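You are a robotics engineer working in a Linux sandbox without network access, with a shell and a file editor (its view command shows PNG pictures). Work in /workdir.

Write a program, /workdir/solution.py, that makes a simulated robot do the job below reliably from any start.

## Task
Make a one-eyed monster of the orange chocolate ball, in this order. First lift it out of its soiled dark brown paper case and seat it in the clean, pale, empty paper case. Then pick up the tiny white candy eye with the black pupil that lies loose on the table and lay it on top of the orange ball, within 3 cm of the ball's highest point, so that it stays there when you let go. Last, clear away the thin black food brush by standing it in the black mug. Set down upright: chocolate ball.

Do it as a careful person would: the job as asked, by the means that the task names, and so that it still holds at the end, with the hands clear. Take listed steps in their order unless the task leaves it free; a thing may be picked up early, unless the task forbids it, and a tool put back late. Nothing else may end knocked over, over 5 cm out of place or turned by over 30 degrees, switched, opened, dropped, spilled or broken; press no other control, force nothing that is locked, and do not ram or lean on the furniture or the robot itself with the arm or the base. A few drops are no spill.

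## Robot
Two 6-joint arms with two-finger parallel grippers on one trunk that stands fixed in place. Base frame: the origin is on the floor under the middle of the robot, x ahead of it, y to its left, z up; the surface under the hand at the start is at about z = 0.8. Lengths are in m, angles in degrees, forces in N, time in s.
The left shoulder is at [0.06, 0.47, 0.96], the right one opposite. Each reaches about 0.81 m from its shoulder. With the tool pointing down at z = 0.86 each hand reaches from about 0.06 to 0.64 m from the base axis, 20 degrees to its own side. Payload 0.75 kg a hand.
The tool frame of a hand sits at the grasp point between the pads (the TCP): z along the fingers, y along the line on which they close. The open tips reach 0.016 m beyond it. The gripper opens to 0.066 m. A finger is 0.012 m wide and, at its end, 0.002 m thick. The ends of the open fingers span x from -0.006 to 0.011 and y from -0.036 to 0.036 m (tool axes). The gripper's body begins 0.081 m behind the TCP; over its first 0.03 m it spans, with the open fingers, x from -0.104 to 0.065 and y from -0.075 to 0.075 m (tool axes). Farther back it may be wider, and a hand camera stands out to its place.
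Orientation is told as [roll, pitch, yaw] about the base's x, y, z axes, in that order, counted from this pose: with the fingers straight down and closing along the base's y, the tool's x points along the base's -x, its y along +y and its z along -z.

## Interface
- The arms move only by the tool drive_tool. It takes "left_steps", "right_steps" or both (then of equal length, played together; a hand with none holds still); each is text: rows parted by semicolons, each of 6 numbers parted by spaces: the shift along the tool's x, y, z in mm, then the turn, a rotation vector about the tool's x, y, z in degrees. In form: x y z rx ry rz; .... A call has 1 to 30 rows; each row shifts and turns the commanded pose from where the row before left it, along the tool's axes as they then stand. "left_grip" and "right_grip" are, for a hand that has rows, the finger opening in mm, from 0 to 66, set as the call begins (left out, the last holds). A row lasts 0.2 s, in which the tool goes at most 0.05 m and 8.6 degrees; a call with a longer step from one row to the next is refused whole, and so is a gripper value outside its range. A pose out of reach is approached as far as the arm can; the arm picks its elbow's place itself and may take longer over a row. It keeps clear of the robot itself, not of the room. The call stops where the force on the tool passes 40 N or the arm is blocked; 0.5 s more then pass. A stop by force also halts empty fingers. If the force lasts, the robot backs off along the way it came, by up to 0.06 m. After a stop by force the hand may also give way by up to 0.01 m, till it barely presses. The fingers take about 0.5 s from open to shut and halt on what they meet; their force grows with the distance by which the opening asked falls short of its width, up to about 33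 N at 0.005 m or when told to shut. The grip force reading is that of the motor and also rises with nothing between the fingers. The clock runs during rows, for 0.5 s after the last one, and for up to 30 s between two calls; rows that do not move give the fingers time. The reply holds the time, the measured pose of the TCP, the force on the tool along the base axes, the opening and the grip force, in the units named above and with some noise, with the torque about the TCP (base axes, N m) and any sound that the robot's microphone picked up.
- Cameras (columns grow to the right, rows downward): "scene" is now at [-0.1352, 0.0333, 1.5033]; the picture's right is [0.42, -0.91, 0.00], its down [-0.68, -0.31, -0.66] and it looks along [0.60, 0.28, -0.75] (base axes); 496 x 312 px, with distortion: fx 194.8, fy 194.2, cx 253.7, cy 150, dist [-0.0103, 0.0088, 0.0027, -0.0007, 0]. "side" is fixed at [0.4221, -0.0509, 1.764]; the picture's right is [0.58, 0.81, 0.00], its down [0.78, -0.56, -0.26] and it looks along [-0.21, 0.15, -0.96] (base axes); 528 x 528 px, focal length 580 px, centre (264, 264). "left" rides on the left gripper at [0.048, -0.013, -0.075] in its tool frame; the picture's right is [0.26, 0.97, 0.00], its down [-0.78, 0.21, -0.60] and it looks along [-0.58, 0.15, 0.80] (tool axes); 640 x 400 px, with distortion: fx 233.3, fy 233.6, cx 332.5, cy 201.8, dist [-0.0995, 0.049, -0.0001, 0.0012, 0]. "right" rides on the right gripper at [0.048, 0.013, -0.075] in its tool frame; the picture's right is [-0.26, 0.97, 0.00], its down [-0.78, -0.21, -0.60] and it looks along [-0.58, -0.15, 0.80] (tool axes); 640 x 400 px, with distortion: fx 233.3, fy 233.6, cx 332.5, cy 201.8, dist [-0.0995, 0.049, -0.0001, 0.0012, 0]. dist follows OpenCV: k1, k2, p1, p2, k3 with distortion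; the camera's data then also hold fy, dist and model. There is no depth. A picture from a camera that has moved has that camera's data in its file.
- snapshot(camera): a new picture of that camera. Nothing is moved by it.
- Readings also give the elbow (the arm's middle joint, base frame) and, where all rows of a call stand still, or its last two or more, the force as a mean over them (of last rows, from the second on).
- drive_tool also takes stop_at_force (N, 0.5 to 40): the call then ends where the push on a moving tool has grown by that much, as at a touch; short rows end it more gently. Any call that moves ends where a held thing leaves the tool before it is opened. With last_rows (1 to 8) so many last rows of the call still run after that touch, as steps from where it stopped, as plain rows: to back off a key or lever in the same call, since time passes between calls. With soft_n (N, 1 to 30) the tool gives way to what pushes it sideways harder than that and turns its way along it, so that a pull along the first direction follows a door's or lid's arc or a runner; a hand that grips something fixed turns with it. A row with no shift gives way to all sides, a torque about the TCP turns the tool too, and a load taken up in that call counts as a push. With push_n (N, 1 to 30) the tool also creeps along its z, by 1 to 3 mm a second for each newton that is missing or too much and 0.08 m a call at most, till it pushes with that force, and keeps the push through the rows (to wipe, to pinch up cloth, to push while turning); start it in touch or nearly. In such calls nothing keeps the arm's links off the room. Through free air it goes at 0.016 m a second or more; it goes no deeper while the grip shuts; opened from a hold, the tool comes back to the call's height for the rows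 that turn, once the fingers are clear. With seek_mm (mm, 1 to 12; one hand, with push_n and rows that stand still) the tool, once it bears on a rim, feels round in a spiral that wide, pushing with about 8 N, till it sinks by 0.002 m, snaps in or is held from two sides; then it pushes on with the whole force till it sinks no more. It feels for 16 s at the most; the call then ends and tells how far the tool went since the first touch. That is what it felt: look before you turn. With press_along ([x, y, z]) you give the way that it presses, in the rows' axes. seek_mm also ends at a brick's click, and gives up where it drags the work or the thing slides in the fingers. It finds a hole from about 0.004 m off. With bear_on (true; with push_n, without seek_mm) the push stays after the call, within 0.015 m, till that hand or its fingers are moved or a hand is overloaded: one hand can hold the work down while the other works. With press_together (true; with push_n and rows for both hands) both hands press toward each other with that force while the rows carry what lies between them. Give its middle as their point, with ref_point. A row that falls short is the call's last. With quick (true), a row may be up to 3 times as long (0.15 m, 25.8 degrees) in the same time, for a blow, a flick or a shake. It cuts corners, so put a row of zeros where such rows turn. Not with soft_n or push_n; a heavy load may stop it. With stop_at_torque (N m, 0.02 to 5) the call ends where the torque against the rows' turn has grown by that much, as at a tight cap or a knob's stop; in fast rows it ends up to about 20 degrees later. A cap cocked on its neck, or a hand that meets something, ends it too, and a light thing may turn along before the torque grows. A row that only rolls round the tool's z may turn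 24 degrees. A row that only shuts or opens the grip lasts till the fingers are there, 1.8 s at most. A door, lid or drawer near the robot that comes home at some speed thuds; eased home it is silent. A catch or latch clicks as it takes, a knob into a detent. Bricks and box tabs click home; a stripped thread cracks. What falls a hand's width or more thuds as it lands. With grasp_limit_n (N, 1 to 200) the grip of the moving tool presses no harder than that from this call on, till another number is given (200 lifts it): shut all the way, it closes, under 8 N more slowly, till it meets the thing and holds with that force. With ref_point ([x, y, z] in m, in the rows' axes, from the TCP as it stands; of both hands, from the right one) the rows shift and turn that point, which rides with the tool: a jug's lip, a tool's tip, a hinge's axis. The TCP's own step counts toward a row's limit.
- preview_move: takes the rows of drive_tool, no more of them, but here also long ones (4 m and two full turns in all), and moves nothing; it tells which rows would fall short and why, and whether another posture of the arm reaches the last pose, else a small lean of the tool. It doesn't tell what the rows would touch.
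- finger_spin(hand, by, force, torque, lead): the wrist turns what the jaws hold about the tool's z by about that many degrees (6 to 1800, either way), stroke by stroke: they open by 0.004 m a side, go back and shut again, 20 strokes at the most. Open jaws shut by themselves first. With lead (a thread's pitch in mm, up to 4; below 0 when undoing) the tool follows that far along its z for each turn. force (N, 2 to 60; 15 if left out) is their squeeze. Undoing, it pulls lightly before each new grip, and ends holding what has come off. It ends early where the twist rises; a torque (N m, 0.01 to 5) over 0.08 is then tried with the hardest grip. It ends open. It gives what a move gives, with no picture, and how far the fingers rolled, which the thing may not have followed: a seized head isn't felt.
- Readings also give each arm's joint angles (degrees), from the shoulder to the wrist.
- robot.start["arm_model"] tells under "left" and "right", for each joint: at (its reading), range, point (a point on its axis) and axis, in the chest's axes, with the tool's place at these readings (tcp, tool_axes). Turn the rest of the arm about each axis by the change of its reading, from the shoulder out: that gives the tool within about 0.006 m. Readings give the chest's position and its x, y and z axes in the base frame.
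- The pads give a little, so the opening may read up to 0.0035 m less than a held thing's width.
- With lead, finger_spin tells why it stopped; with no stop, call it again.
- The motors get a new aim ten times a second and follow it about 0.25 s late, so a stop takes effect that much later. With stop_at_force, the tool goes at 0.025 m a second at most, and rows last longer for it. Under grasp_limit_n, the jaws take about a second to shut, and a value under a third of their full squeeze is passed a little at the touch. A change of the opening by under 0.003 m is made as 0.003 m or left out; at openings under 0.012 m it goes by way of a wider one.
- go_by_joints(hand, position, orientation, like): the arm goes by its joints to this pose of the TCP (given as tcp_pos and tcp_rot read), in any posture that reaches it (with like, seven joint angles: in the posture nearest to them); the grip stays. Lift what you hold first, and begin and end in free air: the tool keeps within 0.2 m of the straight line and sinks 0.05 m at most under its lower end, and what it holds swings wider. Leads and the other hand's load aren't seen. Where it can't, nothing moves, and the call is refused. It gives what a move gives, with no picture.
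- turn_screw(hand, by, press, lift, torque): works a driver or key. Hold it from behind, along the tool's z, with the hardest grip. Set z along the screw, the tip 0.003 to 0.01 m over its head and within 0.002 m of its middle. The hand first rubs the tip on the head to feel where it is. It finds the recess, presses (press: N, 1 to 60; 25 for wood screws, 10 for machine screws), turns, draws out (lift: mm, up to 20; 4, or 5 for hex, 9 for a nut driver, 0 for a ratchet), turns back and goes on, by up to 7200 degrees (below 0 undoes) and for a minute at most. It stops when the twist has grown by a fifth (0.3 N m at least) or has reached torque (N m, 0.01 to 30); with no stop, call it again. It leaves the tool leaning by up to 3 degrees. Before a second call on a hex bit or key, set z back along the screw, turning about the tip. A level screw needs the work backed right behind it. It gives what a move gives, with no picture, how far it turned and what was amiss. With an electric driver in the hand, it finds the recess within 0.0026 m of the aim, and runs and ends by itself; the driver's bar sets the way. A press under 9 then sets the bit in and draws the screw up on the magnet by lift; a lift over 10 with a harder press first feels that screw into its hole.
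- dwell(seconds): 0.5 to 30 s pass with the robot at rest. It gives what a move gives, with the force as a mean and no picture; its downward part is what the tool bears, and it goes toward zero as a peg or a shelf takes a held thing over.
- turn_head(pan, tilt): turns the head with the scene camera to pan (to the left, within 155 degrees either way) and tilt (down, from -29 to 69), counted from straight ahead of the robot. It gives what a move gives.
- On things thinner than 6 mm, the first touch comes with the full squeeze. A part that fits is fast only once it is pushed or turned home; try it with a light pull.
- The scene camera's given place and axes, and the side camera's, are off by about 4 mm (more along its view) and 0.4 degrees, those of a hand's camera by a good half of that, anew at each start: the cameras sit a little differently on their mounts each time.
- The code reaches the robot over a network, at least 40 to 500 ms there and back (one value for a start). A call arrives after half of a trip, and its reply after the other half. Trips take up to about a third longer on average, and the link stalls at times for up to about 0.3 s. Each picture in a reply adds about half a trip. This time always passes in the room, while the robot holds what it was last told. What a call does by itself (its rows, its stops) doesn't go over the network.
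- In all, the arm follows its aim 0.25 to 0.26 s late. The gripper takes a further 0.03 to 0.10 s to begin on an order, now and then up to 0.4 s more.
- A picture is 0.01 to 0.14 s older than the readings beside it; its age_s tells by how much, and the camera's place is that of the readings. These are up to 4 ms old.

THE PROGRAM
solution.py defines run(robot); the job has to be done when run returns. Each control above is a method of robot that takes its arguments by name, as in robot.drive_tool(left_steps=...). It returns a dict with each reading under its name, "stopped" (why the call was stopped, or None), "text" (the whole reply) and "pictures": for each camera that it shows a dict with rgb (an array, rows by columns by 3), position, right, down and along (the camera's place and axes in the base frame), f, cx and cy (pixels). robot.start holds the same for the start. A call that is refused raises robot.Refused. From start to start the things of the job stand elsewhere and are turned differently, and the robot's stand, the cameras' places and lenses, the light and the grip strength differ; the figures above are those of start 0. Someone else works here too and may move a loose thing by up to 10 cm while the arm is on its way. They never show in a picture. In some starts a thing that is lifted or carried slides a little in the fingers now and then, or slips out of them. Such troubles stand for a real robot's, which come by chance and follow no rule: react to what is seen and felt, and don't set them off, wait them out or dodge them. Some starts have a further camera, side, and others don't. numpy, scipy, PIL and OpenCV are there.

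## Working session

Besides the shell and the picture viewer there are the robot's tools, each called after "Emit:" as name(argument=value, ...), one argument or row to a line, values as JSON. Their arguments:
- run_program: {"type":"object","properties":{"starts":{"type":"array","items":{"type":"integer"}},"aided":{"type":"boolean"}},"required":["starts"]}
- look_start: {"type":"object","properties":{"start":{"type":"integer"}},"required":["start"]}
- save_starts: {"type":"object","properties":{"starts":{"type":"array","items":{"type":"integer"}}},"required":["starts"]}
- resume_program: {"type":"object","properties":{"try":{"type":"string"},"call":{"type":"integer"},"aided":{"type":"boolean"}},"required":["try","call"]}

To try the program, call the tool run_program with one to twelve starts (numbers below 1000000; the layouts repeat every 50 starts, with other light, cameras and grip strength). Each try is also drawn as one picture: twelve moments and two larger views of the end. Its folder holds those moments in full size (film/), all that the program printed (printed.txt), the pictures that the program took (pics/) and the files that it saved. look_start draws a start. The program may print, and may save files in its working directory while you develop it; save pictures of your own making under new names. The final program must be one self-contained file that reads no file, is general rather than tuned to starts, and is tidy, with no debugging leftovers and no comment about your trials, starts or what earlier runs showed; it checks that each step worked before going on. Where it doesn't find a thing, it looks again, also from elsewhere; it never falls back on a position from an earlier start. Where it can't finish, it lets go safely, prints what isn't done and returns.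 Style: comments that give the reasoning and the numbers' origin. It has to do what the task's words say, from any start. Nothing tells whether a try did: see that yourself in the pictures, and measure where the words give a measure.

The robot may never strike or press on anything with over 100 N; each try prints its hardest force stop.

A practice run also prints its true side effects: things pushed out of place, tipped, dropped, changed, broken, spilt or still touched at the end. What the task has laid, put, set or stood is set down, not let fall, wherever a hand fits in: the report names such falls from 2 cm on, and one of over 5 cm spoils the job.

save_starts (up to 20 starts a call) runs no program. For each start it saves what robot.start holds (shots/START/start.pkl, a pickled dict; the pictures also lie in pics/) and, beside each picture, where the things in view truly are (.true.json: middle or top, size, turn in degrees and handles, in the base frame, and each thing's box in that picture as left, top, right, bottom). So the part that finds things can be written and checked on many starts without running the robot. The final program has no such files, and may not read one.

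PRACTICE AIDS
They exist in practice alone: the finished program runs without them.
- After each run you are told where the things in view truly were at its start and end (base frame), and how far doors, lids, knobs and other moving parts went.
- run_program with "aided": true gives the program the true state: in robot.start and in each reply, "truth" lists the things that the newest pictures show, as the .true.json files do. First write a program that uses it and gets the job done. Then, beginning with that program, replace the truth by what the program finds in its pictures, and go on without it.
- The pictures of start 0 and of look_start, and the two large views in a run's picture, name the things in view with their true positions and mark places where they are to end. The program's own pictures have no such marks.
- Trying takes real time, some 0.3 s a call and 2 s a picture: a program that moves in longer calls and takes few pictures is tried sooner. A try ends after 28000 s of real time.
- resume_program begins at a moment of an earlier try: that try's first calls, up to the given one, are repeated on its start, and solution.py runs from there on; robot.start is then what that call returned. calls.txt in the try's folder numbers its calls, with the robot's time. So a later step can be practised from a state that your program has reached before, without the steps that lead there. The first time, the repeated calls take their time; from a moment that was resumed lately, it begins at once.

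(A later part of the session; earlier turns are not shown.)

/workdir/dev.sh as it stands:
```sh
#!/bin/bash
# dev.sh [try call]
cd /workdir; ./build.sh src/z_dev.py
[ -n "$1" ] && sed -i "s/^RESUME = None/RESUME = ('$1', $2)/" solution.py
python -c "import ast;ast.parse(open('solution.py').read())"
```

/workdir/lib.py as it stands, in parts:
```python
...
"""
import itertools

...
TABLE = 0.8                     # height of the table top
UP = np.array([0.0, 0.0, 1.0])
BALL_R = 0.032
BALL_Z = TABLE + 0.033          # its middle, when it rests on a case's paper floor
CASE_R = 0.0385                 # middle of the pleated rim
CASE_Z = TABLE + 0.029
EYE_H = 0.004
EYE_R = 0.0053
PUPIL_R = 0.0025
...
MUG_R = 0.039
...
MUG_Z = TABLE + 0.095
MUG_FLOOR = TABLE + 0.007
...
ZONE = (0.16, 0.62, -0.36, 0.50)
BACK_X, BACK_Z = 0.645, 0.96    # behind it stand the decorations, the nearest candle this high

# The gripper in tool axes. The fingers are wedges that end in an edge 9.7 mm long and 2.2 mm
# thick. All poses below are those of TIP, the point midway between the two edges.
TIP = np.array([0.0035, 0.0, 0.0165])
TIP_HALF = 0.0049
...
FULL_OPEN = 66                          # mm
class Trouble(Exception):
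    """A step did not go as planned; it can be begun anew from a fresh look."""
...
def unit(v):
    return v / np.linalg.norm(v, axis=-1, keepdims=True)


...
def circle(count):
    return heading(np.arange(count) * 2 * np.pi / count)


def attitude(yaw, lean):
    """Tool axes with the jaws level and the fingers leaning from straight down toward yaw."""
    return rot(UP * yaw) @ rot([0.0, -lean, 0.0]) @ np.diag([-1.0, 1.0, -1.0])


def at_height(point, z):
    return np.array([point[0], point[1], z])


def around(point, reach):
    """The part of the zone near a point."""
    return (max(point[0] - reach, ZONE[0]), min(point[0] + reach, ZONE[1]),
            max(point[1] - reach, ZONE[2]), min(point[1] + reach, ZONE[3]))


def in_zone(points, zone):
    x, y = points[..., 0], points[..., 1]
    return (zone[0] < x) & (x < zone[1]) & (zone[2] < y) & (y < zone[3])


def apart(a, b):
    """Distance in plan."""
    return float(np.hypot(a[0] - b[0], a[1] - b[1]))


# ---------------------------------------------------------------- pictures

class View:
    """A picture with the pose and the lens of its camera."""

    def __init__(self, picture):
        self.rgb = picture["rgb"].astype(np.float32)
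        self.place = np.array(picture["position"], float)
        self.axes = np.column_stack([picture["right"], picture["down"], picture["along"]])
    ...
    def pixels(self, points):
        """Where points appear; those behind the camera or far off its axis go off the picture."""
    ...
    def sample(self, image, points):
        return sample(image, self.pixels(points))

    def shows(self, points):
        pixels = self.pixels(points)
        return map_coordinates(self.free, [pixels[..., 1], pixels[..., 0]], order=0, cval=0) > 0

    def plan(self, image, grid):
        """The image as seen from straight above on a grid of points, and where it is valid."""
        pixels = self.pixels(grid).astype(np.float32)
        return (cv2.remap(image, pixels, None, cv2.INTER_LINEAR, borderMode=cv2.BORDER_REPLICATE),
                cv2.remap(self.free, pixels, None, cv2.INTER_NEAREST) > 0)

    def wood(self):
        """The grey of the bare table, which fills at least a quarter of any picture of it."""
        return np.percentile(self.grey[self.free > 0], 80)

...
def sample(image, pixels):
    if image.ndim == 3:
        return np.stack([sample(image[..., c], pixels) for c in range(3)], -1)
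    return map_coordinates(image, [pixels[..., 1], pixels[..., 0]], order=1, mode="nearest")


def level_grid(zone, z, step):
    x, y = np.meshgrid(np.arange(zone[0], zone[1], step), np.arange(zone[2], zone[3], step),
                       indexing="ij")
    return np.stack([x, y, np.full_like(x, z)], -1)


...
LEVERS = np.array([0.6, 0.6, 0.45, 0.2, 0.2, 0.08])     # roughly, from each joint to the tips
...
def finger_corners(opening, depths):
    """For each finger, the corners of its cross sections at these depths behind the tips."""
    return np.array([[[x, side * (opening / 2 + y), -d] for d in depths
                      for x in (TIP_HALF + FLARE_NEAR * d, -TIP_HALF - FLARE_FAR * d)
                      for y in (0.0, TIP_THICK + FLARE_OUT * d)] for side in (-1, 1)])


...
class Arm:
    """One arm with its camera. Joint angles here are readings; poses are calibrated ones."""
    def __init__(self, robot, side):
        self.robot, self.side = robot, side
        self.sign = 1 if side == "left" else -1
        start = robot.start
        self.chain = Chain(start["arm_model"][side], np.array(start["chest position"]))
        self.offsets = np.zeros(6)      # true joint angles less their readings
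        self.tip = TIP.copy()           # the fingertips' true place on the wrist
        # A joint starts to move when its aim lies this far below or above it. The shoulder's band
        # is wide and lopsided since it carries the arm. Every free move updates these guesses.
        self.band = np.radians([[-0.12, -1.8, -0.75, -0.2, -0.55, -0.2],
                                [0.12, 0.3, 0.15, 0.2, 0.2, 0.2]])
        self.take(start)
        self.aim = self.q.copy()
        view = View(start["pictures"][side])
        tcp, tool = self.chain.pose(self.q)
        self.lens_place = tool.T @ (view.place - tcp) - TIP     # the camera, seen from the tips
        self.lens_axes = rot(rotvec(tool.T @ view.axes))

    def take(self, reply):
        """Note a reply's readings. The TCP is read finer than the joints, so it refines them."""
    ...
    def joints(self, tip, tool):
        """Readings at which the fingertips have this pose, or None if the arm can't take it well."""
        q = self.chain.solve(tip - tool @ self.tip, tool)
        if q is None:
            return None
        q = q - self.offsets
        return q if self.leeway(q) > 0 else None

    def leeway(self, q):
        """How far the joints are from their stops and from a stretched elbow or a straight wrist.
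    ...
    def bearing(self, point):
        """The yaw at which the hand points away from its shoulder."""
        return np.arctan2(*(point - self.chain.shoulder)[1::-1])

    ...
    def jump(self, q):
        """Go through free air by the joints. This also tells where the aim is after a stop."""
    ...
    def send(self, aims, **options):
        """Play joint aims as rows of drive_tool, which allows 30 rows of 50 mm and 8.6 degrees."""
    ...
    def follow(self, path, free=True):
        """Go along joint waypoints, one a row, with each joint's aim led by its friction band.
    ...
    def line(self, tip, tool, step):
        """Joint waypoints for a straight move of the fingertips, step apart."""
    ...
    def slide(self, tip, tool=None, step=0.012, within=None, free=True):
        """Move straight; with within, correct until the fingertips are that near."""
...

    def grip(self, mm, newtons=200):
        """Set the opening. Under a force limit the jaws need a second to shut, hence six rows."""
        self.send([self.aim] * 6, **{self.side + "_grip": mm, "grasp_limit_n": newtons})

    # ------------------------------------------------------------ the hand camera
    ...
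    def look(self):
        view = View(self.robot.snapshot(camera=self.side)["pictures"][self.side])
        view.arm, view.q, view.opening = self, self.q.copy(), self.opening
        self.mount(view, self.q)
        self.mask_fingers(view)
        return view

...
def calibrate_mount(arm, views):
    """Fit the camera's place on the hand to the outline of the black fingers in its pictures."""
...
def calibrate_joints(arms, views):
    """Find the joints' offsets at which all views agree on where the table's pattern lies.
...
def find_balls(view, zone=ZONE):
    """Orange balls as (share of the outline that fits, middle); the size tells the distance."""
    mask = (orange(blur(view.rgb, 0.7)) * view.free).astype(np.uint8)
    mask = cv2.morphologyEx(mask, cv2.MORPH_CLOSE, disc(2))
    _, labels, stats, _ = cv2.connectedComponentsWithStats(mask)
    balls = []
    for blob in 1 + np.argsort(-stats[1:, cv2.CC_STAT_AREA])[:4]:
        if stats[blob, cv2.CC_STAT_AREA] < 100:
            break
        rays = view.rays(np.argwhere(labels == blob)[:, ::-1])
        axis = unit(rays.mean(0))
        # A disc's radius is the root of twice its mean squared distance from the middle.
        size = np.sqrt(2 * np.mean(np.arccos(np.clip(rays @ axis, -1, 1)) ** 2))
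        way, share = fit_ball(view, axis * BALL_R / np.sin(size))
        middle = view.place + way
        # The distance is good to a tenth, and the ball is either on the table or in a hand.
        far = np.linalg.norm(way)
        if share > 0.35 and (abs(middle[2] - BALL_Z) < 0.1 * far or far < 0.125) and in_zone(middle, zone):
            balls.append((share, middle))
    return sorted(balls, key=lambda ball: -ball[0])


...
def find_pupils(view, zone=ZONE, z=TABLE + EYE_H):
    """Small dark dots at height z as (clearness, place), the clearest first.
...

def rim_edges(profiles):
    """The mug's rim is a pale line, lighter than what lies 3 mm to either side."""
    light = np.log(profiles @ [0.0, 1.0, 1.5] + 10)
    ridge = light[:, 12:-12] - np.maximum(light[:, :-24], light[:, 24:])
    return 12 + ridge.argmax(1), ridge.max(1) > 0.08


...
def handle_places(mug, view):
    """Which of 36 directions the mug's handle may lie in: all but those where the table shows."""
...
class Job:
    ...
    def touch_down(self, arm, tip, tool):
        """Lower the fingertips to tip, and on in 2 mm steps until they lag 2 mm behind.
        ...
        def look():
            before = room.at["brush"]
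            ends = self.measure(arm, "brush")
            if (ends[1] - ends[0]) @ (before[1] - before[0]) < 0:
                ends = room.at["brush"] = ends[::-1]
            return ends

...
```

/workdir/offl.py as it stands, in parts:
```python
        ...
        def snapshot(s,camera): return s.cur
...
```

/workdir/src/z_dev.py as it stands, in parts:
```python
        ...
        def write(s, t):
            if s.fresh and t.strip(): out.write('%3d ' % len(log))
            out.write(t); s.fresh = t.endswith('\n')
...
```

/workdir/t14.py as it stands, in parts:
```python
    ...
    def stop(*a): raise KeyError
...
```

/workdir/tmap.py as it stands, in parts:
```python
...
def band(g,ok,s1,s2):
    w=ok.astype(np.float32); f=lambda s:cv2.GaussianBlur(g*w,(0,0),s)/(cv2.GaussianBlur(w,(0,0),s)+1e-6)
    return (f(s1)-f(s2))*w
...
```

View /workdir/pics/a.png

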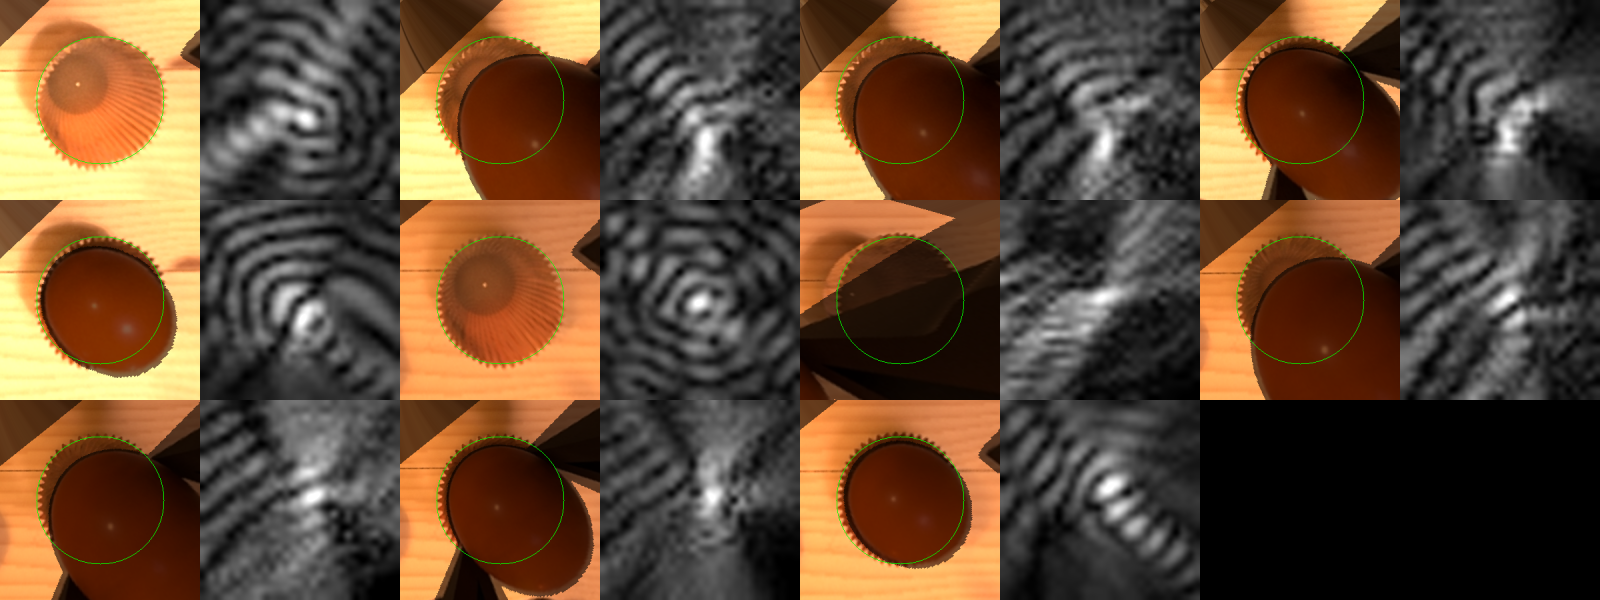

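```bash
cd /workdir && mkdir -p old && cp -r src old/src_v1 && mv src/exp?.py src/kin0.py old/ && python - <<'EOF'
import re
def sub(f,a,b):
    s=open(f).read(); assert a in s,(f,a); open(f,'w').write(s.replace(a,b))

sub('src/b_const.py','''CASE_Z = TABLE + 0.029
''','''CASE_Z = TABLE + 0.029
PLEATS = 50
''')
sub('src/b_const.py','''def apart(a, b):
    """Distance in plan."""
    return float(np.hypot(a[0] - b[0], a[1] - b[1]))
''','''def apart(a, b):
    """Distance in plan; of two things with ends, the greater of the distances between them."""
    return float(np.linalg.norm((a - b)[..., :2], axis=-1).max())


def middle_of(place):
    return place.reshape(-1, 3).mean(0)


def best(options):
    """Of tuples that begin with a score, the one with the highest."""
    return max(options, key=lambda option: option[0])
''')
sub('src/c_view.py','''    def wood(self):''','''    def hide_ball(self, middle):
        """Blank out a ball, and 3 px round it."""
        way = middle - self.place
        first = unit(np.cross(way, self.axes[:, 1]))
        out = circle(40)[:, :2] @ [first, unit(np.cross(way, first))]
        size = np.tan(np.arcsin(BALL_R / np.linalg.norm(way)) + 3 / self.f)
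        cv2.fillPoly(self.free, [self.pixels(self.place + unit(way) + size * out).astype(np.int32)], 0)

    def wood(self):''')
sub('src/f1_ball.py','''        if share > 0.35 and (abs(middle[2] - BALL_Z) < 0.1 * far or far < 0.125) and in_zone(middle, zone):
            balls.append((share, middle))
''','''        if share > 0.35 and (abs(middle[2] - BALL_Z) < 0.1 * far or far < 0.125):
            if far > 0.22:      # from afar its known height tells the distance better
                middle = view.place + way * (BALL_Z - view.place[2]) / way[2]
            if in_zone(middle, zone):
                balls.append((share, middle))
''')
sub('src/f3_case.py','''def rim_edges(profiles):''','''def find_pleats(view, middle):
    """A case within 10 mm of middle, by the rhythm of its rim: (how well it keeps it, middle).

    This needs a close view, but only a third of the rim: the rest may be behind the ball.
    """
    middles = level_grid(np.repeat(middle[:2], 2) + [-0.01, 0.01, -0.01, 0.01], CASE_Z, 0.0007)
    beat = np.tile([1, 1j, -1, -1j], PLEATS)
    total = 0
    for radius in (CASE_R - 0.0015, CASE_R):
        points = middles[:, :, None] + radius * circle(4 * PLEATS)
        # Two pleats at a time give a phase; faint and strong ones get the same vote.
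        phase = uniform_filter1d(np.log(view.sample(view.grey, points)) * beat, 8, mode="wrap")
        shown = uniform_filter1d(1.0 * view.shows(points), 8, mode="wrap") > 0.99
        total = total + np.mean(shown * phase / (np.abs(phase) + 0.015), -1) / 2
    peak = np.unravel_index(np.abs(total).argmax(), total.shape)
    return abs(total[peak]) / max(shown[peak].mean(), 0.35), middles[peak]


def rim_edges(profiles):''')

sub('src/d_arm.py','''        self.take(start)
        self.aim = self.q.copy()
''','''        self.take(start)
        self.aim = self.q.copy()
        self.load = np.empty((0, 3))    # points of what it holds, from the tips in tool axes
''')
sub('src/d_arm.py','''    def grip(self, mm, newtons=200):
        """Set the opening. Under a force limit the jaws need a second to shut, hence six rows."""
        self.send([self.aim] * 6, **{self.side + "_grip": mm, "grasp_limit_n": newtons})
''','''    def touch_down(self, tip, tool):
        """Lower the fingertips to 3 mm above tip, then 2 mm at a time till something holds them.

        On the way down each joint rides on its band's edge, so in free air it follows such a step
        in full. The arm is so soft that a step which is held up presses with about 2 N.
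        """
        self.slide(tip + 0.003 * UP, tool, step=0.004, free=False)
        for _ in range(8):
            before, now = self.pose()
            self.send([self.aim + self.line(before - 0.002 * UP, now, 1)[-1] - self.q] * 3)
            print("# touch", 1000 * (self.pose()[0] - tip))  # DEV
            if before[2] - self.pose()[0][2] < 0.0008:
                return True
        return False

    def grip(self, mm, newtons=200):
        """Set the opening, and wait until the jaws stand still.

        First the aims go to the middle of their bands: fingers that press on the table would
        drag and jolt, and a hand that presses on what it lets go would sink.
        """
        self.send([self.q + self.band.mean(0)] * 2)
        self.send([self.aim] * 4, **{self.side + "_grip": mm, "grasp_limit_n": newtons})
        for _ in range(5):
            before = self.opening
            if abs(before - mm / 1000) < 0.001:
                break
            self.send([self.aim] * 2)
            if abs(self.opening - before) < 0.0003:
                break
''')
EOF
cat > src/g_room.py <<'EOF'
# ---------------------------------------------------------------- keeping clear

def hand_points(opening):
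    """Points on the gripper's skin, from its tips in tool axes, at most 25 mm apart."""
    fingers = finger_corners(opening, (0.0, 0.006, 0.013, 0.022, 0.035, 0.055, 0.08)).reshape(-1, 3)
    # The body's stated box, continued back to the wrist, and the camera that stands out from it.
    box = itertools.product(np.linspace(-0.104, 0.065, 8), np.linspace(-0.075, 0.075, 7),
                            (-0.081, -0.105, -0.13, -0.155))
    camera = itertools.product((0.048, 0.065), (-0.035, 0.0, 0.035), (-0.068,))
    return np.vstack([fingers, np.array(list(box) + list(camera)) - TIP])


def stand_off(tip, tool):
    """Where a hand waits and looks before it goes to tip: drawn back till it is above the mug."""
    return tip - tool[:, 2] * max(0.07, (MUG_Z + 0.02 - tip[2]) / -tool[2, 2])


def approach(tip, tool):
    """The poses that a grasp passes through: on the way in, at the thing, and lifting it."""
    far = stand_off(tip, tool)
    return [(place, tool) for place in (far, (far + tip) / 2, tip, tip + 0.045 * UP)]


class Room:
    """Where the things were last seen, and how near a hand comes to them."""

    # Each thing as upright posts under its noted place: their radius, and a padding all round.
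    SHAPES = {"ball": (0, BALL_R), "soiled case": (CASE_R + 0.001, 0), "mug": (MUG_R, 0),
              "clean case": (CASE_R + 0.001, 0), "eye": (EYE_R, 0), "brush": (0, 0.004),
              "standing brush": (0.065, 0)}

    def __init__(self):
        self.at = {}                        # by name: a middle, or the two ends of the brush
        self.lost = {}                      # by name: where to begin the search
        self.seat = None                    # the case that the ball is known to sit in
        self.handle = np.ones(36, bool)     # the directions in which the mug's handle may lie

    def note(self, name, place):
        if name == "mug" and (name not in self.at or apart(place, self.at[name]) > MOVED):
            self.handle[:] = True
        self.at[name] = place
        self.lost.pop(name, None)
        if name == "ball" and self.seat:
            self.at[self.seat] = at_height(place, CASE_Z)

    def lose(self, name):
        self.lost[name] = middle_of(self.at.pop(name))
        return Trouble("the %s isn't where it was" % name)

    def on_spot(self, place):
        """The things that stand on one spot, as the ball and its case do."""
        return [name for name, spot in self.at.items() if apart(spot, place) < 0.015]

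    def posts(self, without):
        """Rows of x, y, top, radius, padding."""
        posts = [(*spot, *self.SHAPES[name]) for name, place in self.at.items() if name not in without
                 for spot in (np.linspace(*place, 24) if name == "brush" else [place])]
        if "mug" in self.at:
            posts += [(*spot[:2], TABLE + 0.066, 0, 0.02)
                      for spot in self.at["mug"] + 0.058 * circle(36)[self.handle]]
        return np.array(posts).reshape(-1, 5)

    def clearance(self, tip, tool, points, without=()):
        """The least gap between these points of a hand and the room, less what they may be off.

        That is 2 mm at the fingertips and grows by 3 degrees' worth with the distance from them.
        The last 15 mm of the fingers may come down on the table.
        """
        far = np.linalg.norm(points * [1, 0, 1], axis=1)
        x, y, z = (tip + points @ tool.T).T
        gaps = np.minimum(np.where(far > 0.015, z - TABLE, 1),
                          np.maximum(BACK_X - x, z - BACK_Z))
        posts = self.posts(without)
        if len(posts):
            aside = np.hypot(x[:, None] - posts[:, 0], y[:, None] - posts[:, 1]) - posts[:, 3]
            above = z[:, None] - posts[:, 2]
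            outside = np.hypot(np.maximum(aside, 0), np.maximum(above, 0))
            depth = np.minimum(np.maximum(aside, above), 0)
            gaps = np.minimum(gaps, (outside + depth - posts[:, 4]).min(1))
        return (gaps - 0.002 - 0.05 * far).min()

    def merit(self, arm, poses, points, without=()):
        """How well an arm can take all these poses: 1 with room to spare, -9 not at all.

        Enough to spare is 8 mm from the things and 8 degrees from the joints' limits. An elbow
        bent by under 50 degrees costs a little: friction then reads as nearly the 40 N of a stop.
        """
        merit, bend = 1.0, np.radians(50)
        for tip, tool in poses:
            q = arm.joints(tip, tool)
            if q is None:
                return -9.0
            gap = self.clearance(tip, tool, points, without)
            if gap < -0.002:    # margins and all, the gripper's body is smaller than its box
                return -9.0
            merit = min(merit, arm.leeway(q) / np.radians(8), gap / 0.008)
            bend = min(bend, q[2] - arm.chain.straight)
        return merit - (50 - np.degrees(bend)) / 80

    def best_yaw(self, arm, place, lean, grasp, mm, without=()):
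        """(merit, tool axes) of the best way to turn a hand for a grasp at this lean and opening.

        grasp gives the fingertips' place for the thing's place and the tool axes.
        """
        points, without = hand_points(mm / 1000), self.on_spot(place) + list(without)
        tools = {turn: attitude(arm.bearing(place) + np.radians(turn), lean) for turn in range(-60, 61, 10)}
        return best((self.merit(arm, approach(grasp(place, tool), tool), points, without)
                     - abs(turn) / 500, tool) for turn, tool in tools.items())


EOF
cat > src/h_work.py <<'EOF'
# ---------------------------------------------------------------- moving, looking and holding

# Fingertip poses of the left hand (x, y, z, yaw, lean in degrees) from which its camera covers
# its half of the zone; the right hand's are mirrored. They differ enough to tell the joints'
# errors apart, and keep 65 mm above the mug, since the arm isn't calibrated yet.
SURVEY = [(0.30, 0.35, 1.00, 0, -12), (0.28, 0.15, 0.99, -20, -15), (0.35, 0.15, 1.00, 5, -6),
          (0.41, 0.21, 0.98, -20, 0), (0.42, 0.13, 0.97, -50, 25), (0.36, 0.27, 0.96, 10, 25),
          (0.46, 0.35, 0.97, -65, 5)]
PARK = (0.30, 0.45, 1.05, 0, 0)
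MIRROR_Y = 0.05     # the middle of the things

FINDERS = {"ball": find_balls, "clean case": find_cases, "mug": find_mugs, "eye": find_pupils,
           "brush": find_brushes}

# What a hand holds, and the pose and the openings (held, in m, and open, in mm) of its grasp.
Hold = collections.namedtuple("Hold", "arm name place tip tool width mm")


def posture(arm, x, y, z, yaw, lean):
    return arm.joints(np.array([x, MIRROR_Y + arm.sign * (y - MIRROR_Y), z]),
                      attitude(np.radians(arm.sign * yaw), np.radians(lean)))


class Worker:
    """Both arms and the head, with what they know of the room."""

    def __init__(self, robot):
        self.robot, self.room, self.hold = robot, Room(), None
        self.arms = [Arm(robot, "right"), Arm(robot, "left")]
        self.head_shift = np.zeros(3)       # the head camera's true place less its stated one

    # ------------------------------------------------------------ getting about

    def travel(self, arm, goal, pace=0.035):
        """Go by the joints, pace a row, with the arm raised at the shoulder no more than needed."""
        points = np.vstack([hand_points(arm.opening), arm.load])

        def gap(q):
            return self.room.clearance(*arm.pose(q), points)

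        def raised(q, height):
            tip = arm.pose(q)[0]
            return q - np.eye(6)[1] * max(height - tip[2], 0) / apart(tip, arm.chain.shoulder)

        enough = min(0.02, gap(arm.q), gap(goal)) - 0.002
        for height in np.arange(min(arm.pose()[0][2], arm.pose(goal)[0][2]), 1.2, 0.012):
            marks = np.array([arm.q] + [raised(q, height) for q in np.linspace(arm.q, goal, 7)] + [goal])
            gone = np.r_[0, np.cumsum(np.abs(np.diff(marks, axis=0) * LEVERS).max(1))]
            stops = np.linspace(0, gone[-1], int(gone[-1] / pace) + 2)[1:]
            path = np.column_stack([np.interp(stops, gone, joint) for joint in marks.T])
            if all(arm.leeway(q) > -np.radians(3.5) and gap(q) >= enough for q in path):
                return arm.follow(path)
        raise Trouble("the %s arm finds no free way" % arm.side)

    def park(self, arm):
        if np.abs(posture(arm, *PARK) - arm.q).max() > np.radians(5):
            self.travel(arm, posture(arm, *PARK))

    def hover(self, arm, tip, tool, pace=0.035):
        """Bring one hand to a pose in free air, with the other out of its way."""
        self.park(self.arms[arm is self.arms[0]])
        goal = arm.joints(tip, tool)
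        if goal is None:
            raise Trouble("the %s arm doesn't reach" % arm.side)
        self.travel(arm, goal, pace)

    # ------------------------------------------------------------ looking

    def survey(self):
        """Calibrate on a round of pictures of the table, and find the things in them."""
        room, views = self.room, []
        for arm in self.arms:
            arm.jump(posture(arm, *PARK))
        for arm in self.arms:
            own = []
            for pose in SURVEY:
                self.travel(arm, posture(arm, *pose))
                own.append(arm.look())
            self.park(arm)
            calibrate_mount(arm, own)
            views += own
        left = calibrate_joints(self.arms, views)
        print("# cal", left)  # DEV
        room.seat = "soiled case"
        for name, find in FINDERS.items():
            room.lost[name] = np.array([0.36, MIRROR_Y, TABLE])
            sights = [(*sight, view) for view in views for sight in find(view)]
            if sights:
                # What merely looks like the thing from one side isn't seen there from the others.
                _, agreed = best((sum(s[0] for s in group), group) for group in (
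                    [s for s in sights if apart(middle_of(s[1]), middle_of(place)) < MOVED]
                    for _, place, _ in sights))
                for _, place, view in sorted(agreed, key=lambda sight: sight[0]):
                    self.note(name, place, view)
                print("# found", name, len(agreed), len(sights), 1000 * room.at[name].ravel())  # DEV
        self.robot.turn_head(pan=5, tilt=52)
        view = self.head_view()
        shifts = [room.at[name] - place for name in ("ball", "clean case", "mug") if name in room.at
                  for _, place in FINDERS[name](view, around(room.at[name], 0.03))[:1]]
        self.head_shift = np.median(shifts, 0) * [1, 1, 0] if shifts else np.zeros(3)
        print("# head", 1000 * np.array(shifts).ravel())  # DEV

    def note(self, name, place, view):
        self.room.note(name, place)
        if name == "mug":
            self.room.handle &= handle_places(place, view)

    def head_view(self):
        view = View(self.robot.snapshot(camera="scene")["pictures"]["scene"])
        view.place += self.head_shift
        return view

    def sight(self, name, view):
        """Where a view shows a thing that may have been moved by 10 cm, or None."""
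        before = self.room.at[name]
        places = [place for _, place in FINDERS[name](view, around(middle_of(before), 0.14))]
        print("# sight", name, [1000 * (place - before).ravel() for place in places])  # DEV
        # A part of the brush doesn't always tell which end is which.
        either_way = places + [place[::-1] for place in places if name == "brush"]
        return ([place for place in either_way if apart(place, before) < MOVED] + places + [None])[0]

    def measure(self, name, view):
        """Note where a view shows a thing that should be in it. If it has moved, plans are void."""
        before, place = self.room.at[name], self.sight(name, view)
        if place is None:
            raise self.room.lose(name)
        self.note(name, place, view)
        if apart(place, before) > MOVED:
            raise Trouble("the %s has moved" % name)
        return place

    def watch_mug(self, view):
        """The mug is tall enough to be in a hand's way. If it shows anywhere, it must be in place."""
        place = self.sight("mug", view)
        place = self.sight("mug", self.head_view()) if place is None else place
        if place is not None and apart(place, self.room.at["mug"]) > 2 * MOVED:
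            self.room.note("mug", place)
            raise self.room.lose("mug")

    def view_of(self, spot, distance=0.25, turns=(0, -30, 30)):
        """A picture with a spot in the band that the fingers leave free, 7 degrees off their line."""
        options = []
        for arm, lean, turn in itertools.product([self.hold.arm] if self.hold else self.arms,
                                                 (10, 25, 40), turns):
            tool = attitude(arm.bearing(spot) + np.radians(turn), np.radians(lean))
            tip = spot - tool @ (distance * np.array([-0.12, 0, 0.99]) + arm.lens_place)
            merit = self.room.merit(arm, [(tip, tool)], np.vstack([hand_points(0.066), arm.load]))
            options.append((merit - lean / 100 - abs(turn) / 500 - apart(tip, arm.pose()[0]) / 3,
                            arm, tip, tool))
        merit, arm, tip, tool = best(options)
        if merit < -5:
            return None
        self.hover(arm, tip, tool)
        return arm.look()

    def search(self, name):
        """Look over the zone for a lost thing, outward from where it was last known to be."""
        hint = at_height(self.room.lost[name], MUG_Z if name == "mug" else TABLE)
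        # The free band covers 0.12 by 0.3 m of the table; each place comes into several pictures.
        spots = level_grid(np.add(ZONE, [0.04, 0, 0.06, 0]), hint[2], 0.08)[:, ::2].reshape(-1, 3)
        for spot in [hint] + sorted(spots, key=lambda spot: apart(spot, hint)):
            view = self.view_of(spot)
            sights = FINDERS[name](view) if view else []
            print("# search", name, 1000 * spot, [(score, 1000 * place.ravel()) for score, place in sights])  # DEV
            if sights:
                return self.note(name, sights[0][1], view)
        raise Trouble("the %s is nowhere to be seen" % name)

    # ------------------------------------------------------------ holding

    def pick_up(self, arm, name, newtons, widths, load):
        """Shut the open jaws on a thing; load is its outline, from the tips in tool axes."""
        mm = round(1000 * arm.opening)
        arm.grip(0, newtons)
        print("# grip", name, arm.opening, arm.squeeze)  # DEV
        if not widths[0] < arm.opening < widths[1]:
            arm.grip(mm)
            raise Trouble("the fingers have missed the %s" % name)
        self.hold = Hold(arm, name, self.room.at.pop(name), *arm.pose(), arm.opening, mm)
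        arm.load = load

    def still_held(self):
        return self.hold.arm.opening > 0.6 * self.hold.width

    def check_hold(self):
        if not self.still_held():
            raise Trouble("the %s has slipped out" % self.hold.name)

    def let_go(self, place):
        """Open the jaws, note where the thing should now be, and draw the hand back."""
        hold, arm = self.hold, self.hold.arm
        arm.grip(min(hold.mm, FULL_OPEN))
        self.hold, arm.load = None, np.empty((0, 3))
        if place is not None:
            self.room.note(hold.name, place)
        self.draw_back(arm)

    def draw_back(self, arm):
        tip, tool = arm.pose()
        arm.slide(tip - 0.02 * tool[:, 2], tool, step=0.005, free=False)
        arm.slide(stand_off(tip, tool), tool)

    def recover(self):
        """After trouble: put back what is held, and get both hands clear."""
        if self.hold:
            hold, arm = self.hold, self.hold.arm
            arm.send([arm.aim] * 3)     # time for the jaws to shut if they are empty
            if self.still_held():
                if apart(arm.pose()[0], hold.tip) > 0.005:
                    self.hover(arm, hold.tip + 0.045 * UP, hold.tool, pace=0.02)
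                self.check_hold()
                arm.touch_down(hold.tip, hold.tool)
                self.let_go(hold.place)
            else:
                self.room.lost[hold.name] = arm.pose()[0]
                self.let_go(None)
        for arm in self.arms:
            if arm.pose()[0][2] < MUG_Z:
                self.draw_back(arm)
            self.park(arm)
            arm.jump(posture(arm, *PARK))


EOF
cat > src/i_job.py <<'EOF'
# ---------------------------------------------------------------- the job

AJAR = 24           # mm; the opening for the eye and the brush leaves 7 mm of play on either side
BRUSH_GRIP = 0.035  # from its upper end: the fingers then stay 20 mm above the mug's rim
BRUSH_LEAN = np.radians(22)     # in the mug, where it then has 17 mm of play all round


def ball_grasp(ball, tool):
    """The tips reach 6.5 mm past the ball's middle; any deeper, they would meet the case's wall."""
    return ball + tool @ [-0.001, 0, 0.0065]


def flat_grasp(base, tool):
    """The tips' lowest corners are level with a flat thing's base, just short of its middle."""
    return base - np.sign(-tool[2, 0]) * TIP_HALF * tool[:, 0] * [0.5, 0.5, 1]


class Job(Worker):
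    """The three steps. Each has a check that goes by a fresh picture."""

    def plan_transfer(self, start, end, grasp, mm, name):
        """The arm, the lean and the two tool axes for taking a thing from start to end.

        The same lean at both ends keeps the thing upright; a small one leaves the hand more room.
        """
        options = []
        for arm, lean in itertools.product(self.arms, np.radians(range(10, 60, 5))):
            pick, put = (self.room.best_yaw(arm, place, lean, grasp, mm, [name]) for place in (start, end))
            options.append((min(pick[0], put[0]) - 0.6 * lean, arm, lean, pick[1], put[1]))
        merit, arm, lean, pick, put = best(options)
        print("# plan", name, arm.side, np.degrees(lean), merit)  # DEV
        if merit < -5:
            raise Trouble("neither hand can take the %s to its place" % name)
        return arm, lean, pick, put

    def inspect(self, arm, name, tip, tool, mm):
        """Measure a thing from where the hand stands off before it goes to tip."""
        self.hover(arm, stand_off(tip, tool), tool)
        if abs(1000 * arm.opening - mm) > 2:
            arm.grip(mm)
        view = arm.look()
        place = self.measure(name, view)
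        self.watch_mug(view)
        return place

    def deliver(self, name, go_to, find):
        """Take the held thing to another, and follow if that has been moved meanwhile.

        go_to brings the hand to the noted place and returns the tool axes for it; find gives
        the place that the hand's camera shows there, or None.
        """
        room, hold = self.room, self.hold
        for _ in range(4):
            before = room.at[name]
            tool = go_to(before)
            self.check_hold()
            place = find(before)
            if place is not None and apart(place, before) < MOVED:
                return place, tool
            if place is None:
                place = self.sight(name, self.head_view())
            if place is None:       # the arm may hide it from the head
                self.hover(hold.arm, hold.tip + 0.045 * UP, hold.tool, pace=0.02)
                place = self.sight(name, self.head_view())
            if place is None:
                raise room.lose(name)
            room.note(name, place)
        raise room.lose(name)

    # ------------------------------------------------------------ the ball

    def move_ball(self):
        room = self.room
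        seat = at_height(room.at["clean case"], BALL_Z)
        arm, lean, pick, put = self.plan_transfer(room.at["ball"], seat, ball_grasp, FULL_OPEN, "ball")
        self.inspect(arm, "clean case", ball_grasp(seat, put), put, FULL_OPEN)
        ball = self.inspect(arm, "ball", ball_grasp(room.at["ball"], pick), pick, FULL_OPEN)
        # 20 mm higher the jaws have 4 mm of play, and the ball's size gives its distance to 1 mm.
        arm.slide(ball_grasp(ball, pick) + 0.02 * UP, pick, within=0.0015)
        tip = ball_grasp(self.measure("ball", arm.look()), pick)
        arm.slide(tip + 0.018 * UP, pick, within=0.001)
        arm.slide(tip, pick, step=0.004, free=False)
        miss = ball_grasp(self.measure("ball", arm.look()), pick) - arm.pose()[0]
        print("# miss", 1000 * miss @ pick)  # DEV
        if np.linalg.norm(miss) > 0.004:
            raise Trouble("the fingers haven't got round the ball")
        self.pick_up(arm, "ball", BALL_SQUEEZE, (0.058, 0.0655), np.empty((0, 3)))
        room.seat = None
        arm.slide(arm.pose()[0] + 0.043 * UP, pick, step=0.006)

        def in_hand(view):
            """The ball's middle from the tips in tool axes; it may slide down between them."""
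            tip, tool = arm.pose()
            balls = [ball for _, ball in find_balls(view) if np.linalg.norm(ball - tip) < 0.025]
            if not balls:
                raise Trouble("the ball isn't between the fingers")
            view.hide_ball(balls[0])
            held = (balls[0] - tip) @ tool
            print("# in hand", 1000 * held, arm.opening, arm.squeeze)  # DEV
            arm.load = held + BALL_R * np.vstack([-UP, 0.7 * (circle(8) - UP), circle(8)]) @ tool
            return held

        def go_to(case):
            # The ball is carried low, 14 mm above the rims, so that a slip is a short fall.
            _, tool = room.best_yaw(arm, at_height(case, BALL_Z), lean, ball_grasp, FULL_OPEN)
            self.hover(arm, at_height(case, BALL_Z + 0.042) - tool @ in_hand(arm.look()), tool, pace=0.015)
            return tool

        def find(case):
            view = arm.look()
            in_hand(view)
            rhythm, place = find_pleats(view, case)
            print("# pleats", rhythm, 1000 * (place - case))  # DEV
            # Half a rim is good to 3 mm; within that, the earlier look at all of it counts.
            return None if rhythm < PLEATED else case if apart(place, case) < 0.003 else place

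        case, put = self.deliver("clean case", go_to, find)
        room.note("clean case", case)
        seat = at_height(case, BALL_Z)
        arm.slide(seat + 0.02 * UP - put @ in_hand(arm.look()), put, within=0.0015)
        if not arm.touch_down(seat - put @ in_hand(arm.look()), put):
            raise Trouble("the ball meets nothing to rest on")
        self.let_go(seat)

    def ball_is_seated(self):
        room = self.room
        if room.seat != "clean case" and "clean case" in room.on_spot(room.at["ball"]):
            view = self.view_of(room.at["ball"], 0.18)
            ball = self.measure("ball", view)
            view.hide_ball(ball)
            rhythm, case = find_pleats(view, ball)
            print("# seated", rhythm, 1000 * (case - ball), ball[2])  # DEV
            # The case leaves the ball 4 mm of play; on its wall the ball would lie higher.
            if rhythm < PLEATED or apart(case, ball) > 0.008:
                raise room.lose("clean case")
            room.seat = "clean case"
        return room.seat == "clean case"

    # ------------------------------------------------------------ the eye

    def place_eye(self):
        room = self.room
        eye = at_height(room.at["eye"], TABLE)
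        arm, lean, pick, _ = self.plan_transfer(eye, room.at["ball"] + BALL_R * UP, flat_grasp, AJAR, "eye")
        eye = at_height(self.inspect(arm, "eye", flat_grasp(eye, pick), pick, AJAR), TABLE)
        arm.slide(flat_grasp(eye, pick) + 0.012 * UP, pick, within=0.0015)
        eye = at_height(self.measure("eye", arm.look()), TABLE)
        for _ in range(3):
            tip = flat_grasp(eye, pick)
            arm.slide(tip + 0.008 * UP, pick, within=0.0015)
            if not arm.touch_down(tip, pick):
                raise Trouble("the fingers don't meet the table")
            # The touch tells the table's height as this arm reads it, and so the eye's distance.
            floor = eye[2] + arm.pose()[0][2] - tip[2]
            pupils = find_pupils(arm.look(), around(eye, 0.015), floor + EYE_H)
            if not pupils:
                raise room.lose("eye")
            eye = at_height(pupils[0][1], floor)
            miss = (flat_grasp(eye, pick) - arm.pose()[0]) @ pick
            print("# eye miss", 1000 * miss, 1000 * floor, pupils[0][0])  # DEV
            # The tips are 9.7 mm long; across, the jaws centre the eye by themselves.
            if abs(miss[0]) < 0.002 and abs(miss[1]) < 0.004:
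                break
            arm.slide(arm.pose()[0] + 0.008 * UP, pick, step=0.004, free=False)
        held = (eye - arm.pose()[0]) @ arm.pose()[1] * [1, 0, 1]
        self.pick_up(arm, "eye", EYE_SQUEEZE, (0.0075, 0.012), held[None])
        arm.slide(arm.pose()[0] + 0.02 * UP, pick, step=0.005, free=False)
        self.check_hold()

        def go_to(ball):
            top = ball + BALL_R * UP
            _, tool = room.best_yaw(arm, top, lean, flat_grasp, AJAR)
            # From 25 mm back the shut fingers hide little of the ball.
            self.hover(arm, top + 0.015 * UP - tool @ (held + [-0.015, 0, 0.02]), tool, pace=0.02)
            return tool

        ball, put = self.deliver("ball", go_to, lambda _: self.sight("ball", arm.look()))
        room.note("ball", ball)
        tip = ball + BALL_R * UP - put @ held
        arm.slide(tip + 0.01 * UP, put, step=0.008, within=0.0015)
        self.check_hold()
        arm.look()  # DEV
        if not arm.touch_down(tip, put):
            raise Trouble("the eye doesn't meet the ball")
        arm.look()  # DEV
        self.let_go(ball + (BALL_R + EYE_H) * UP)

    def eye_is_on_ball(self):
        room = self.room
        if "eye" not in room.on_spot(room.at["ball"]):
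            return False
        for turns in ((0, -30, 30), (-45, 45)):
            view = self.view_of(room.at["ball"], 0.2, turns)
            top = self.measure("ball", view) + BALL_R * UP
            # The task allows 30 mm, but over 15 mm off the slope would be too steep to trust.
            pupils = find_pupils(view, around(top, 0.025), top[2] + EYE_H)
            print("# eye on ball", [(score, 1000 * (place - top)) for score, place in pupils])  # DEV
            if pupils:
                return True
        raise room.lose("eye")

    # ------------------------------------------------------------ the brush

    def plan_standing(self, arm, ends, mug):
        """(merit, tip, tool) at which a brush, given by its ends in the hand, stands in the mug."""
        way = unit(ends[1] - ends[0])
        pitch = np.arctan2(way[0], way[2])
        points, options = hand_points(AJAR / 1000), []
        for turn in range(-180, 180, 15):
            # Leaning from the hand, the brush tips out of the jaws and onto the rim by itself.
            tool = attitude(arm.bearing(mug) + np.radians(turn), pitch - np.sign(pitch) * BRUSH_LEAN)
            down = tool @ way
            foot = at_height(mug + down * (MUG_Z - MUG_FLOOR) / 2 / -down[2], MUG_FLOOR)
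            tip = foot - tool @ ends[1]
            poses = [(tip, tool), (tip + 0.115 * UP, tool), (stand_off(tip, tool), tool)]
            options.append((self.room.merit(arm, poses, points, ["brush"]) - abs(turn) / 500, tip, tool))
        return best(options)

    def stow_brush(self):
        room, options = self.room, []

        def grasp(ends, tool):
            return flat_grasp(at_height(ends[0] + BRUSH_GRIP * unit(ends[1] - ends[0]), TABLE), tool)

        # The hand may face along the brush or against it. The bristles belong on top (order 1).
        for arm, order, facing, lean in itertools.product(self.arms, (1, -1), (1, -1), range(0, 50, 10)):
            ends = room.at["brush"][::order]
            way = facing * (ends[1] - ends[0])
            pick = attitude(np.arctan2(way[1], way[0]), np.radians(facing * lean))
            tip = grasp(ends, pick)
            merit = room.merit(arm, approach(tip, pick), hand_points(AJAR / 1000), ["brush"])
            if merit > -5:
                merit = min(merit, self.plan_standing(arm, (ends - tip) @ pick, room.at["mug"])[0])
                options.append((merit + 0.3 * order + 0.05 * facing - abs(lean - 20) / 200, arm, order, pick, facing, lean))
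        if not options or best(options)[0] < -5:
            raise Trouble("neither hand can take the brush to the mug")
        merit, arm, order, pick, facing, lean = best(options)
        print("# plan brush", arm.side, merit, order, facing, lean)  # DEV

        ends = self.inspect(arm, "brush", grasp(room.at["brush"][::order], pick), pick, AJAR)[::order]
        arm.slide(grasp(ends, pick) + 0.012 * UP, pick, within=0.002)
        if not arm.touch_down(grasp(ends, pick), pick):
            raise Trouble("the fingers don't meet the table")
        ends = (ends - grasp(ends, pick)) @ pick
        arm.look()  # DEV
        self.pick_up(arm, "brush", BRUSH_SQUEEZE, (0.002, 0.008), np.linspace(*ends, 12))
        arm.slide(arm.pose()[0] + 0.03 * UP, pick, step=0.006, free=False)
        self.check_hold()

        def find(mug):
            return self.sight("mug", self.view_of(mug))

        mug, _ = self.deliver("mug", lambda mug: None, find)
        room.note("mug", mug)
        merit, tip, put = self.plan_standing(arm, ends, mug)
        print("# plan standing", merit)  # DEV
        if merit < -5:
            raise Trouble("this hand can't stand the brush in the mug")
        self.hover(arm, tip + 0.115 * UP, put)
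        self.check_hold()
        self.watch_mug(arm.look())
        arm.slide(tip + 0.015 * UP, put)
        self.check_hold()
        arm.look()  # DEV
        arm.touch_down(tip, put)
        self.let_go(None)
        room.at["standing brush"] = mug + 0.04 * UP

    def brush_is_in_mug(self):
        room = self.room
        if "standing brush" not in room.at:
            return False
        self.view_of(room.at["mug"], 0.22)
        return True

    # ------------------------------------------------------------ all of it

    def achieve(self, step, check, needs):
        """Try a step until its check passes; needs names the things whose places it goes by."""
        for _ in range(8):
            try:
                for name in needs:
                    if name in self.room.lost:
                        self.search(name)
                if check():
                    return True
                step()
            except (Trouble, self.robot.Refused) as trouble:
                print("Trouble:", trouble)
                self.recover()
        return False


BALL_SQUEEZE, EYE_SQUEEZE, BRUSH_SQUEEZE = 10, 8, 20
PLEATED = 0.3


def run(robot):
    job = Job(robot)
    job.survey()
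    steps = [(job.move_ball, job.ball_is_seated, ("mug", "ball", "clean case")),
             (job.place_eye, job.eye_is_on_ball, ("mug", "ball", "eye")),
             (job.stow_brush, job.brush_is_in_mug, ("mug", "brush"))]
    for step in steps:
        if not job.achieve(*step):
            print("Not done:", step[0].__name__)
            break
    for arm in job.arms:
        job.park(arm)
    robot.snapshot(camera="scene")  # DEV
EOF
rm src/h_job.py
sed -i 's/^import itertools/import collections\nimport itertools/' src/a_head.py
python - <<'EOF'
s=open('/workdir/src/b_const.py').read()
s=s.replace('''BACK_X, BACK_Z = 0.645, 0.96    # behind it stand the decorations, the nearest candle this high
''','''BACK_X, BACK_Z = 0.645, 0.96    # behind it stand the decorations, the nearest candle this high
MOVED = 0.012                   # two looks at a thing that hasn't been moved agree within this
''')
open('/workdir/src/b_const.py','w').write(s)
EOF
./dev.sh && python -m pyflakes lib.py 2>&1 | head
```

```text
python3.13: No module named pyflakes
```

Emit:
run_program(
  starts=[8,1],
  aided=true,
)

```text
start 8: the program ran to its end; ended at 646 s after 324 calls; force stops 0; side effects: none; picture: runs/010_start8/film.png
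truly, at the start (base frame, m): chocolate bomb middle [0.43, -0.14, 0.833], turned -90.0 degrees; paper case middle [0.397, -0.017, 0.814], turned -96.0 degrees; candy eye middle [0.299, -0.144, 0.802], turned 12.0 degrees; food brush middle [0.287, -0.022, 0.803], turned -106.0 degrees; mug middle [0.403, 0.171, 0.847], turned -98.0 degrees; soiled paper case middle [0.43, -0.14, 0.814], turned -90.0 degrees; round piping nozzle middle [0.522, -0.444, 0.814], turned -4.0 degrees; short flameless candle middle [0.698, -0.238, 0.875], turned -50.0 degrees; right table drawer middle [0.471, -0.32, 0.683], slid to 0.0 (shut 0.0, open 0.36); grass piping nozzle middle [0.601, -0.444, 0.814], turned -177.0 degrees; round-tip piping bag middle [0.519, -0.538, 0.82]; right eye of the bomb middle [0.663, -0.007, 0.866], turned -116.0 degrees; left eye of the bomb middle [0.655, 0.01, 0.866], turned -79.0 degrees
truly, at the end (base frame, m): chocolate bomb middle [0.398, -0.017, 0.833], turned -79.0 degrees; paper case middle [0.397, -0.017, 0.814], turned -96.0 degrees; candy eye middle [0.434, -0.083, 0.805], turned -151.0 degrees; food brush middle [0.287, -0.022, 0.803], turned -106.0 degrees; mug middle [0.403, 0.171, 0.847], turned -98.0 degrees; round piping nozzle middle [0.522, -0.444, 0.814], turned -4.0 degrees; soiled paper case middle [0.43, -0.14, 0.814], turned -90.0 degrees; remote off button middle [0.566, 0.52, 0.815], slid to -0.0 (shut 0.0, open 0.002); round-tip piping bag middle [0.519, -0.538, 0.82]; candle remote middle [0.58, 0.52, 0.807], turned -90.0 degrees; remote on button middle [0.601, 0.52, 0.815], slid to -0.0 (shut 0.0, open 0.002); grass piping nozzle middle [0.601, -0.444, 0.814], turned -177.0 degrees; sponge middle [0.545, 0.67, 0.816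]; right table drawer middle [0.471, -0.32, 0.683], slid to 0.0 (shut 0.0, open 0.36); grass-tip piping bag middle [0.602, -0.538, 0.821]; left table drawer middle [0.471, 0.32, 0.683], slid to 0.0 (shut 0.0, open 0.36)
truly, parts that move: right table drawer slides from 0 (shut) to 360 (open) mm: 0 at the start, 0 to 0 on the way, 0 at the end; remote on button slides from 0 (shut) to 2 (open) mm: -0 at the start, -0 to -0 on the way, -0 at the end; left table drawer slides from 0 (shut) to 360 (open) mm: 0 at the start, 0 to 0 on the way, 0 at the end; remote off button slides from 0 (shut) to 2 (open) mm: -0 at the start, -0 to -0 on the way, -0 at the end; dial turns from 0 (shut) to 355 (open) degrees: 0 at the start, 0 to 0 on the way, 0 at the end; string lights switch slides from -12 (shut) to 0 (open) mm: -0 at the start, -0 to -0 on the way, -0 at the end
 76 Trouble: the eye has moved
113 Trouble: the eye isn't where it was
130 Trouble: the eye isn't where it was
200 Trouble: the eye is nowhere to be seen
270 Trouble: the eye is nowhere to be seen
318 Trouble: neither hand can take the eye to its place
321 Trouble: neither hand can take the eye to its place
323 Not done: place_eye

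start 1: the program ran to its end; ended at 392 s after 189 calls; force stops 0; side effects: none; picture: runs/010_start1/film.png
truly, at the start (base frame, m): chocolate bomb middle [0.48, -0.09, 0.833], turned -90.0 degrees; paper case middle [0.458, 0.07, 0.814], turned -174.0 degrees; candy eye middle [0.445, -0.008, 0.802], turned -169.0 degrees; food brush middle [0.322, 0.027, 0.803], turned -125.0 degrees; mug middle [0.464, 0.215, 0.847], turned 43.0 degrees; soiled paper case middle [0.48, -0.09, 0.814], turned -90.0 degrees
truly, at the end (base frame, m): chocolate bomb middle [0.475, -0.094, 0.833], turned -94.0 degrees; paper case middle [0.458, 0.07, 0.814], turned -174.0 degrees; candy eye middle [0.445, -0.008, 0.802], turned -169.0 degrees; food brush middle [0.322, 0.027, 0.803], turned -125.0 degrees; mug middle [0.464, 0.215, 0.847], turned 43.0 degrees; round piping nozzle middle [0.572, -0.394, 0.814], turned -4.0 degrees; round-tip piping bag middle [0.569, -0.488, 0.82]; soiled paper case middle [0.476, -0.094, 0.814], turned -95.0 degrees; remote off button middle [0.616, 0.57, 0.815], slid to -0.0 (shut 0.0, open 0.002); candle remote middle [0.63, 0.57, 0.807], turned -90.0 degrees; grass piping nozzle middle [0.651, -0.394, 0.814], turned -177.0 degrees; remote on button middle [0.651, 0.57, 0.815], slid to -0.0 (shut 0.0, open 0.002); left table drawer middle [0.521, 0.37, 0.683], slid to 0.0 (shut 0.0, open 0.36)
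truly, parts that move: right table drawer slides from 0 (shut) to 360 (open) mm: 0 at the start, 0 to 0 on the way, 0 at the end; left table drawer slides from 0 (shut) to 360 (open) mm: 0 at the start, 0 to 0 on the way, 0 at the end; remote on button slides from 0 (shut) to 2 (open) mm: -0 at the start, -0 to -0 on the way, -0 at the end; remote off button slides from 0 (shut) to 2 (open) mm: -0 at the start, -0 to -0 on the way, -0 at the end; string lights switch slides from -12 (shut) to 0 (open) mm: -0 at the start, -0 to -0 on the way, -0 at the end
 45 Trouble: the ball isn't where it was
 63 Trouble: the ball isn't where it was
 83 Trouble: the ball isn't where it was
101 Trouble: the ball isn't where it was
121 Trouble: the ball isn't where it was
141 Trouble: the ball isn't where it was
162 Trouble: the ball isn't where it was
183 Trouble: the ball isn't where it was
188 Not done: move_ball
```

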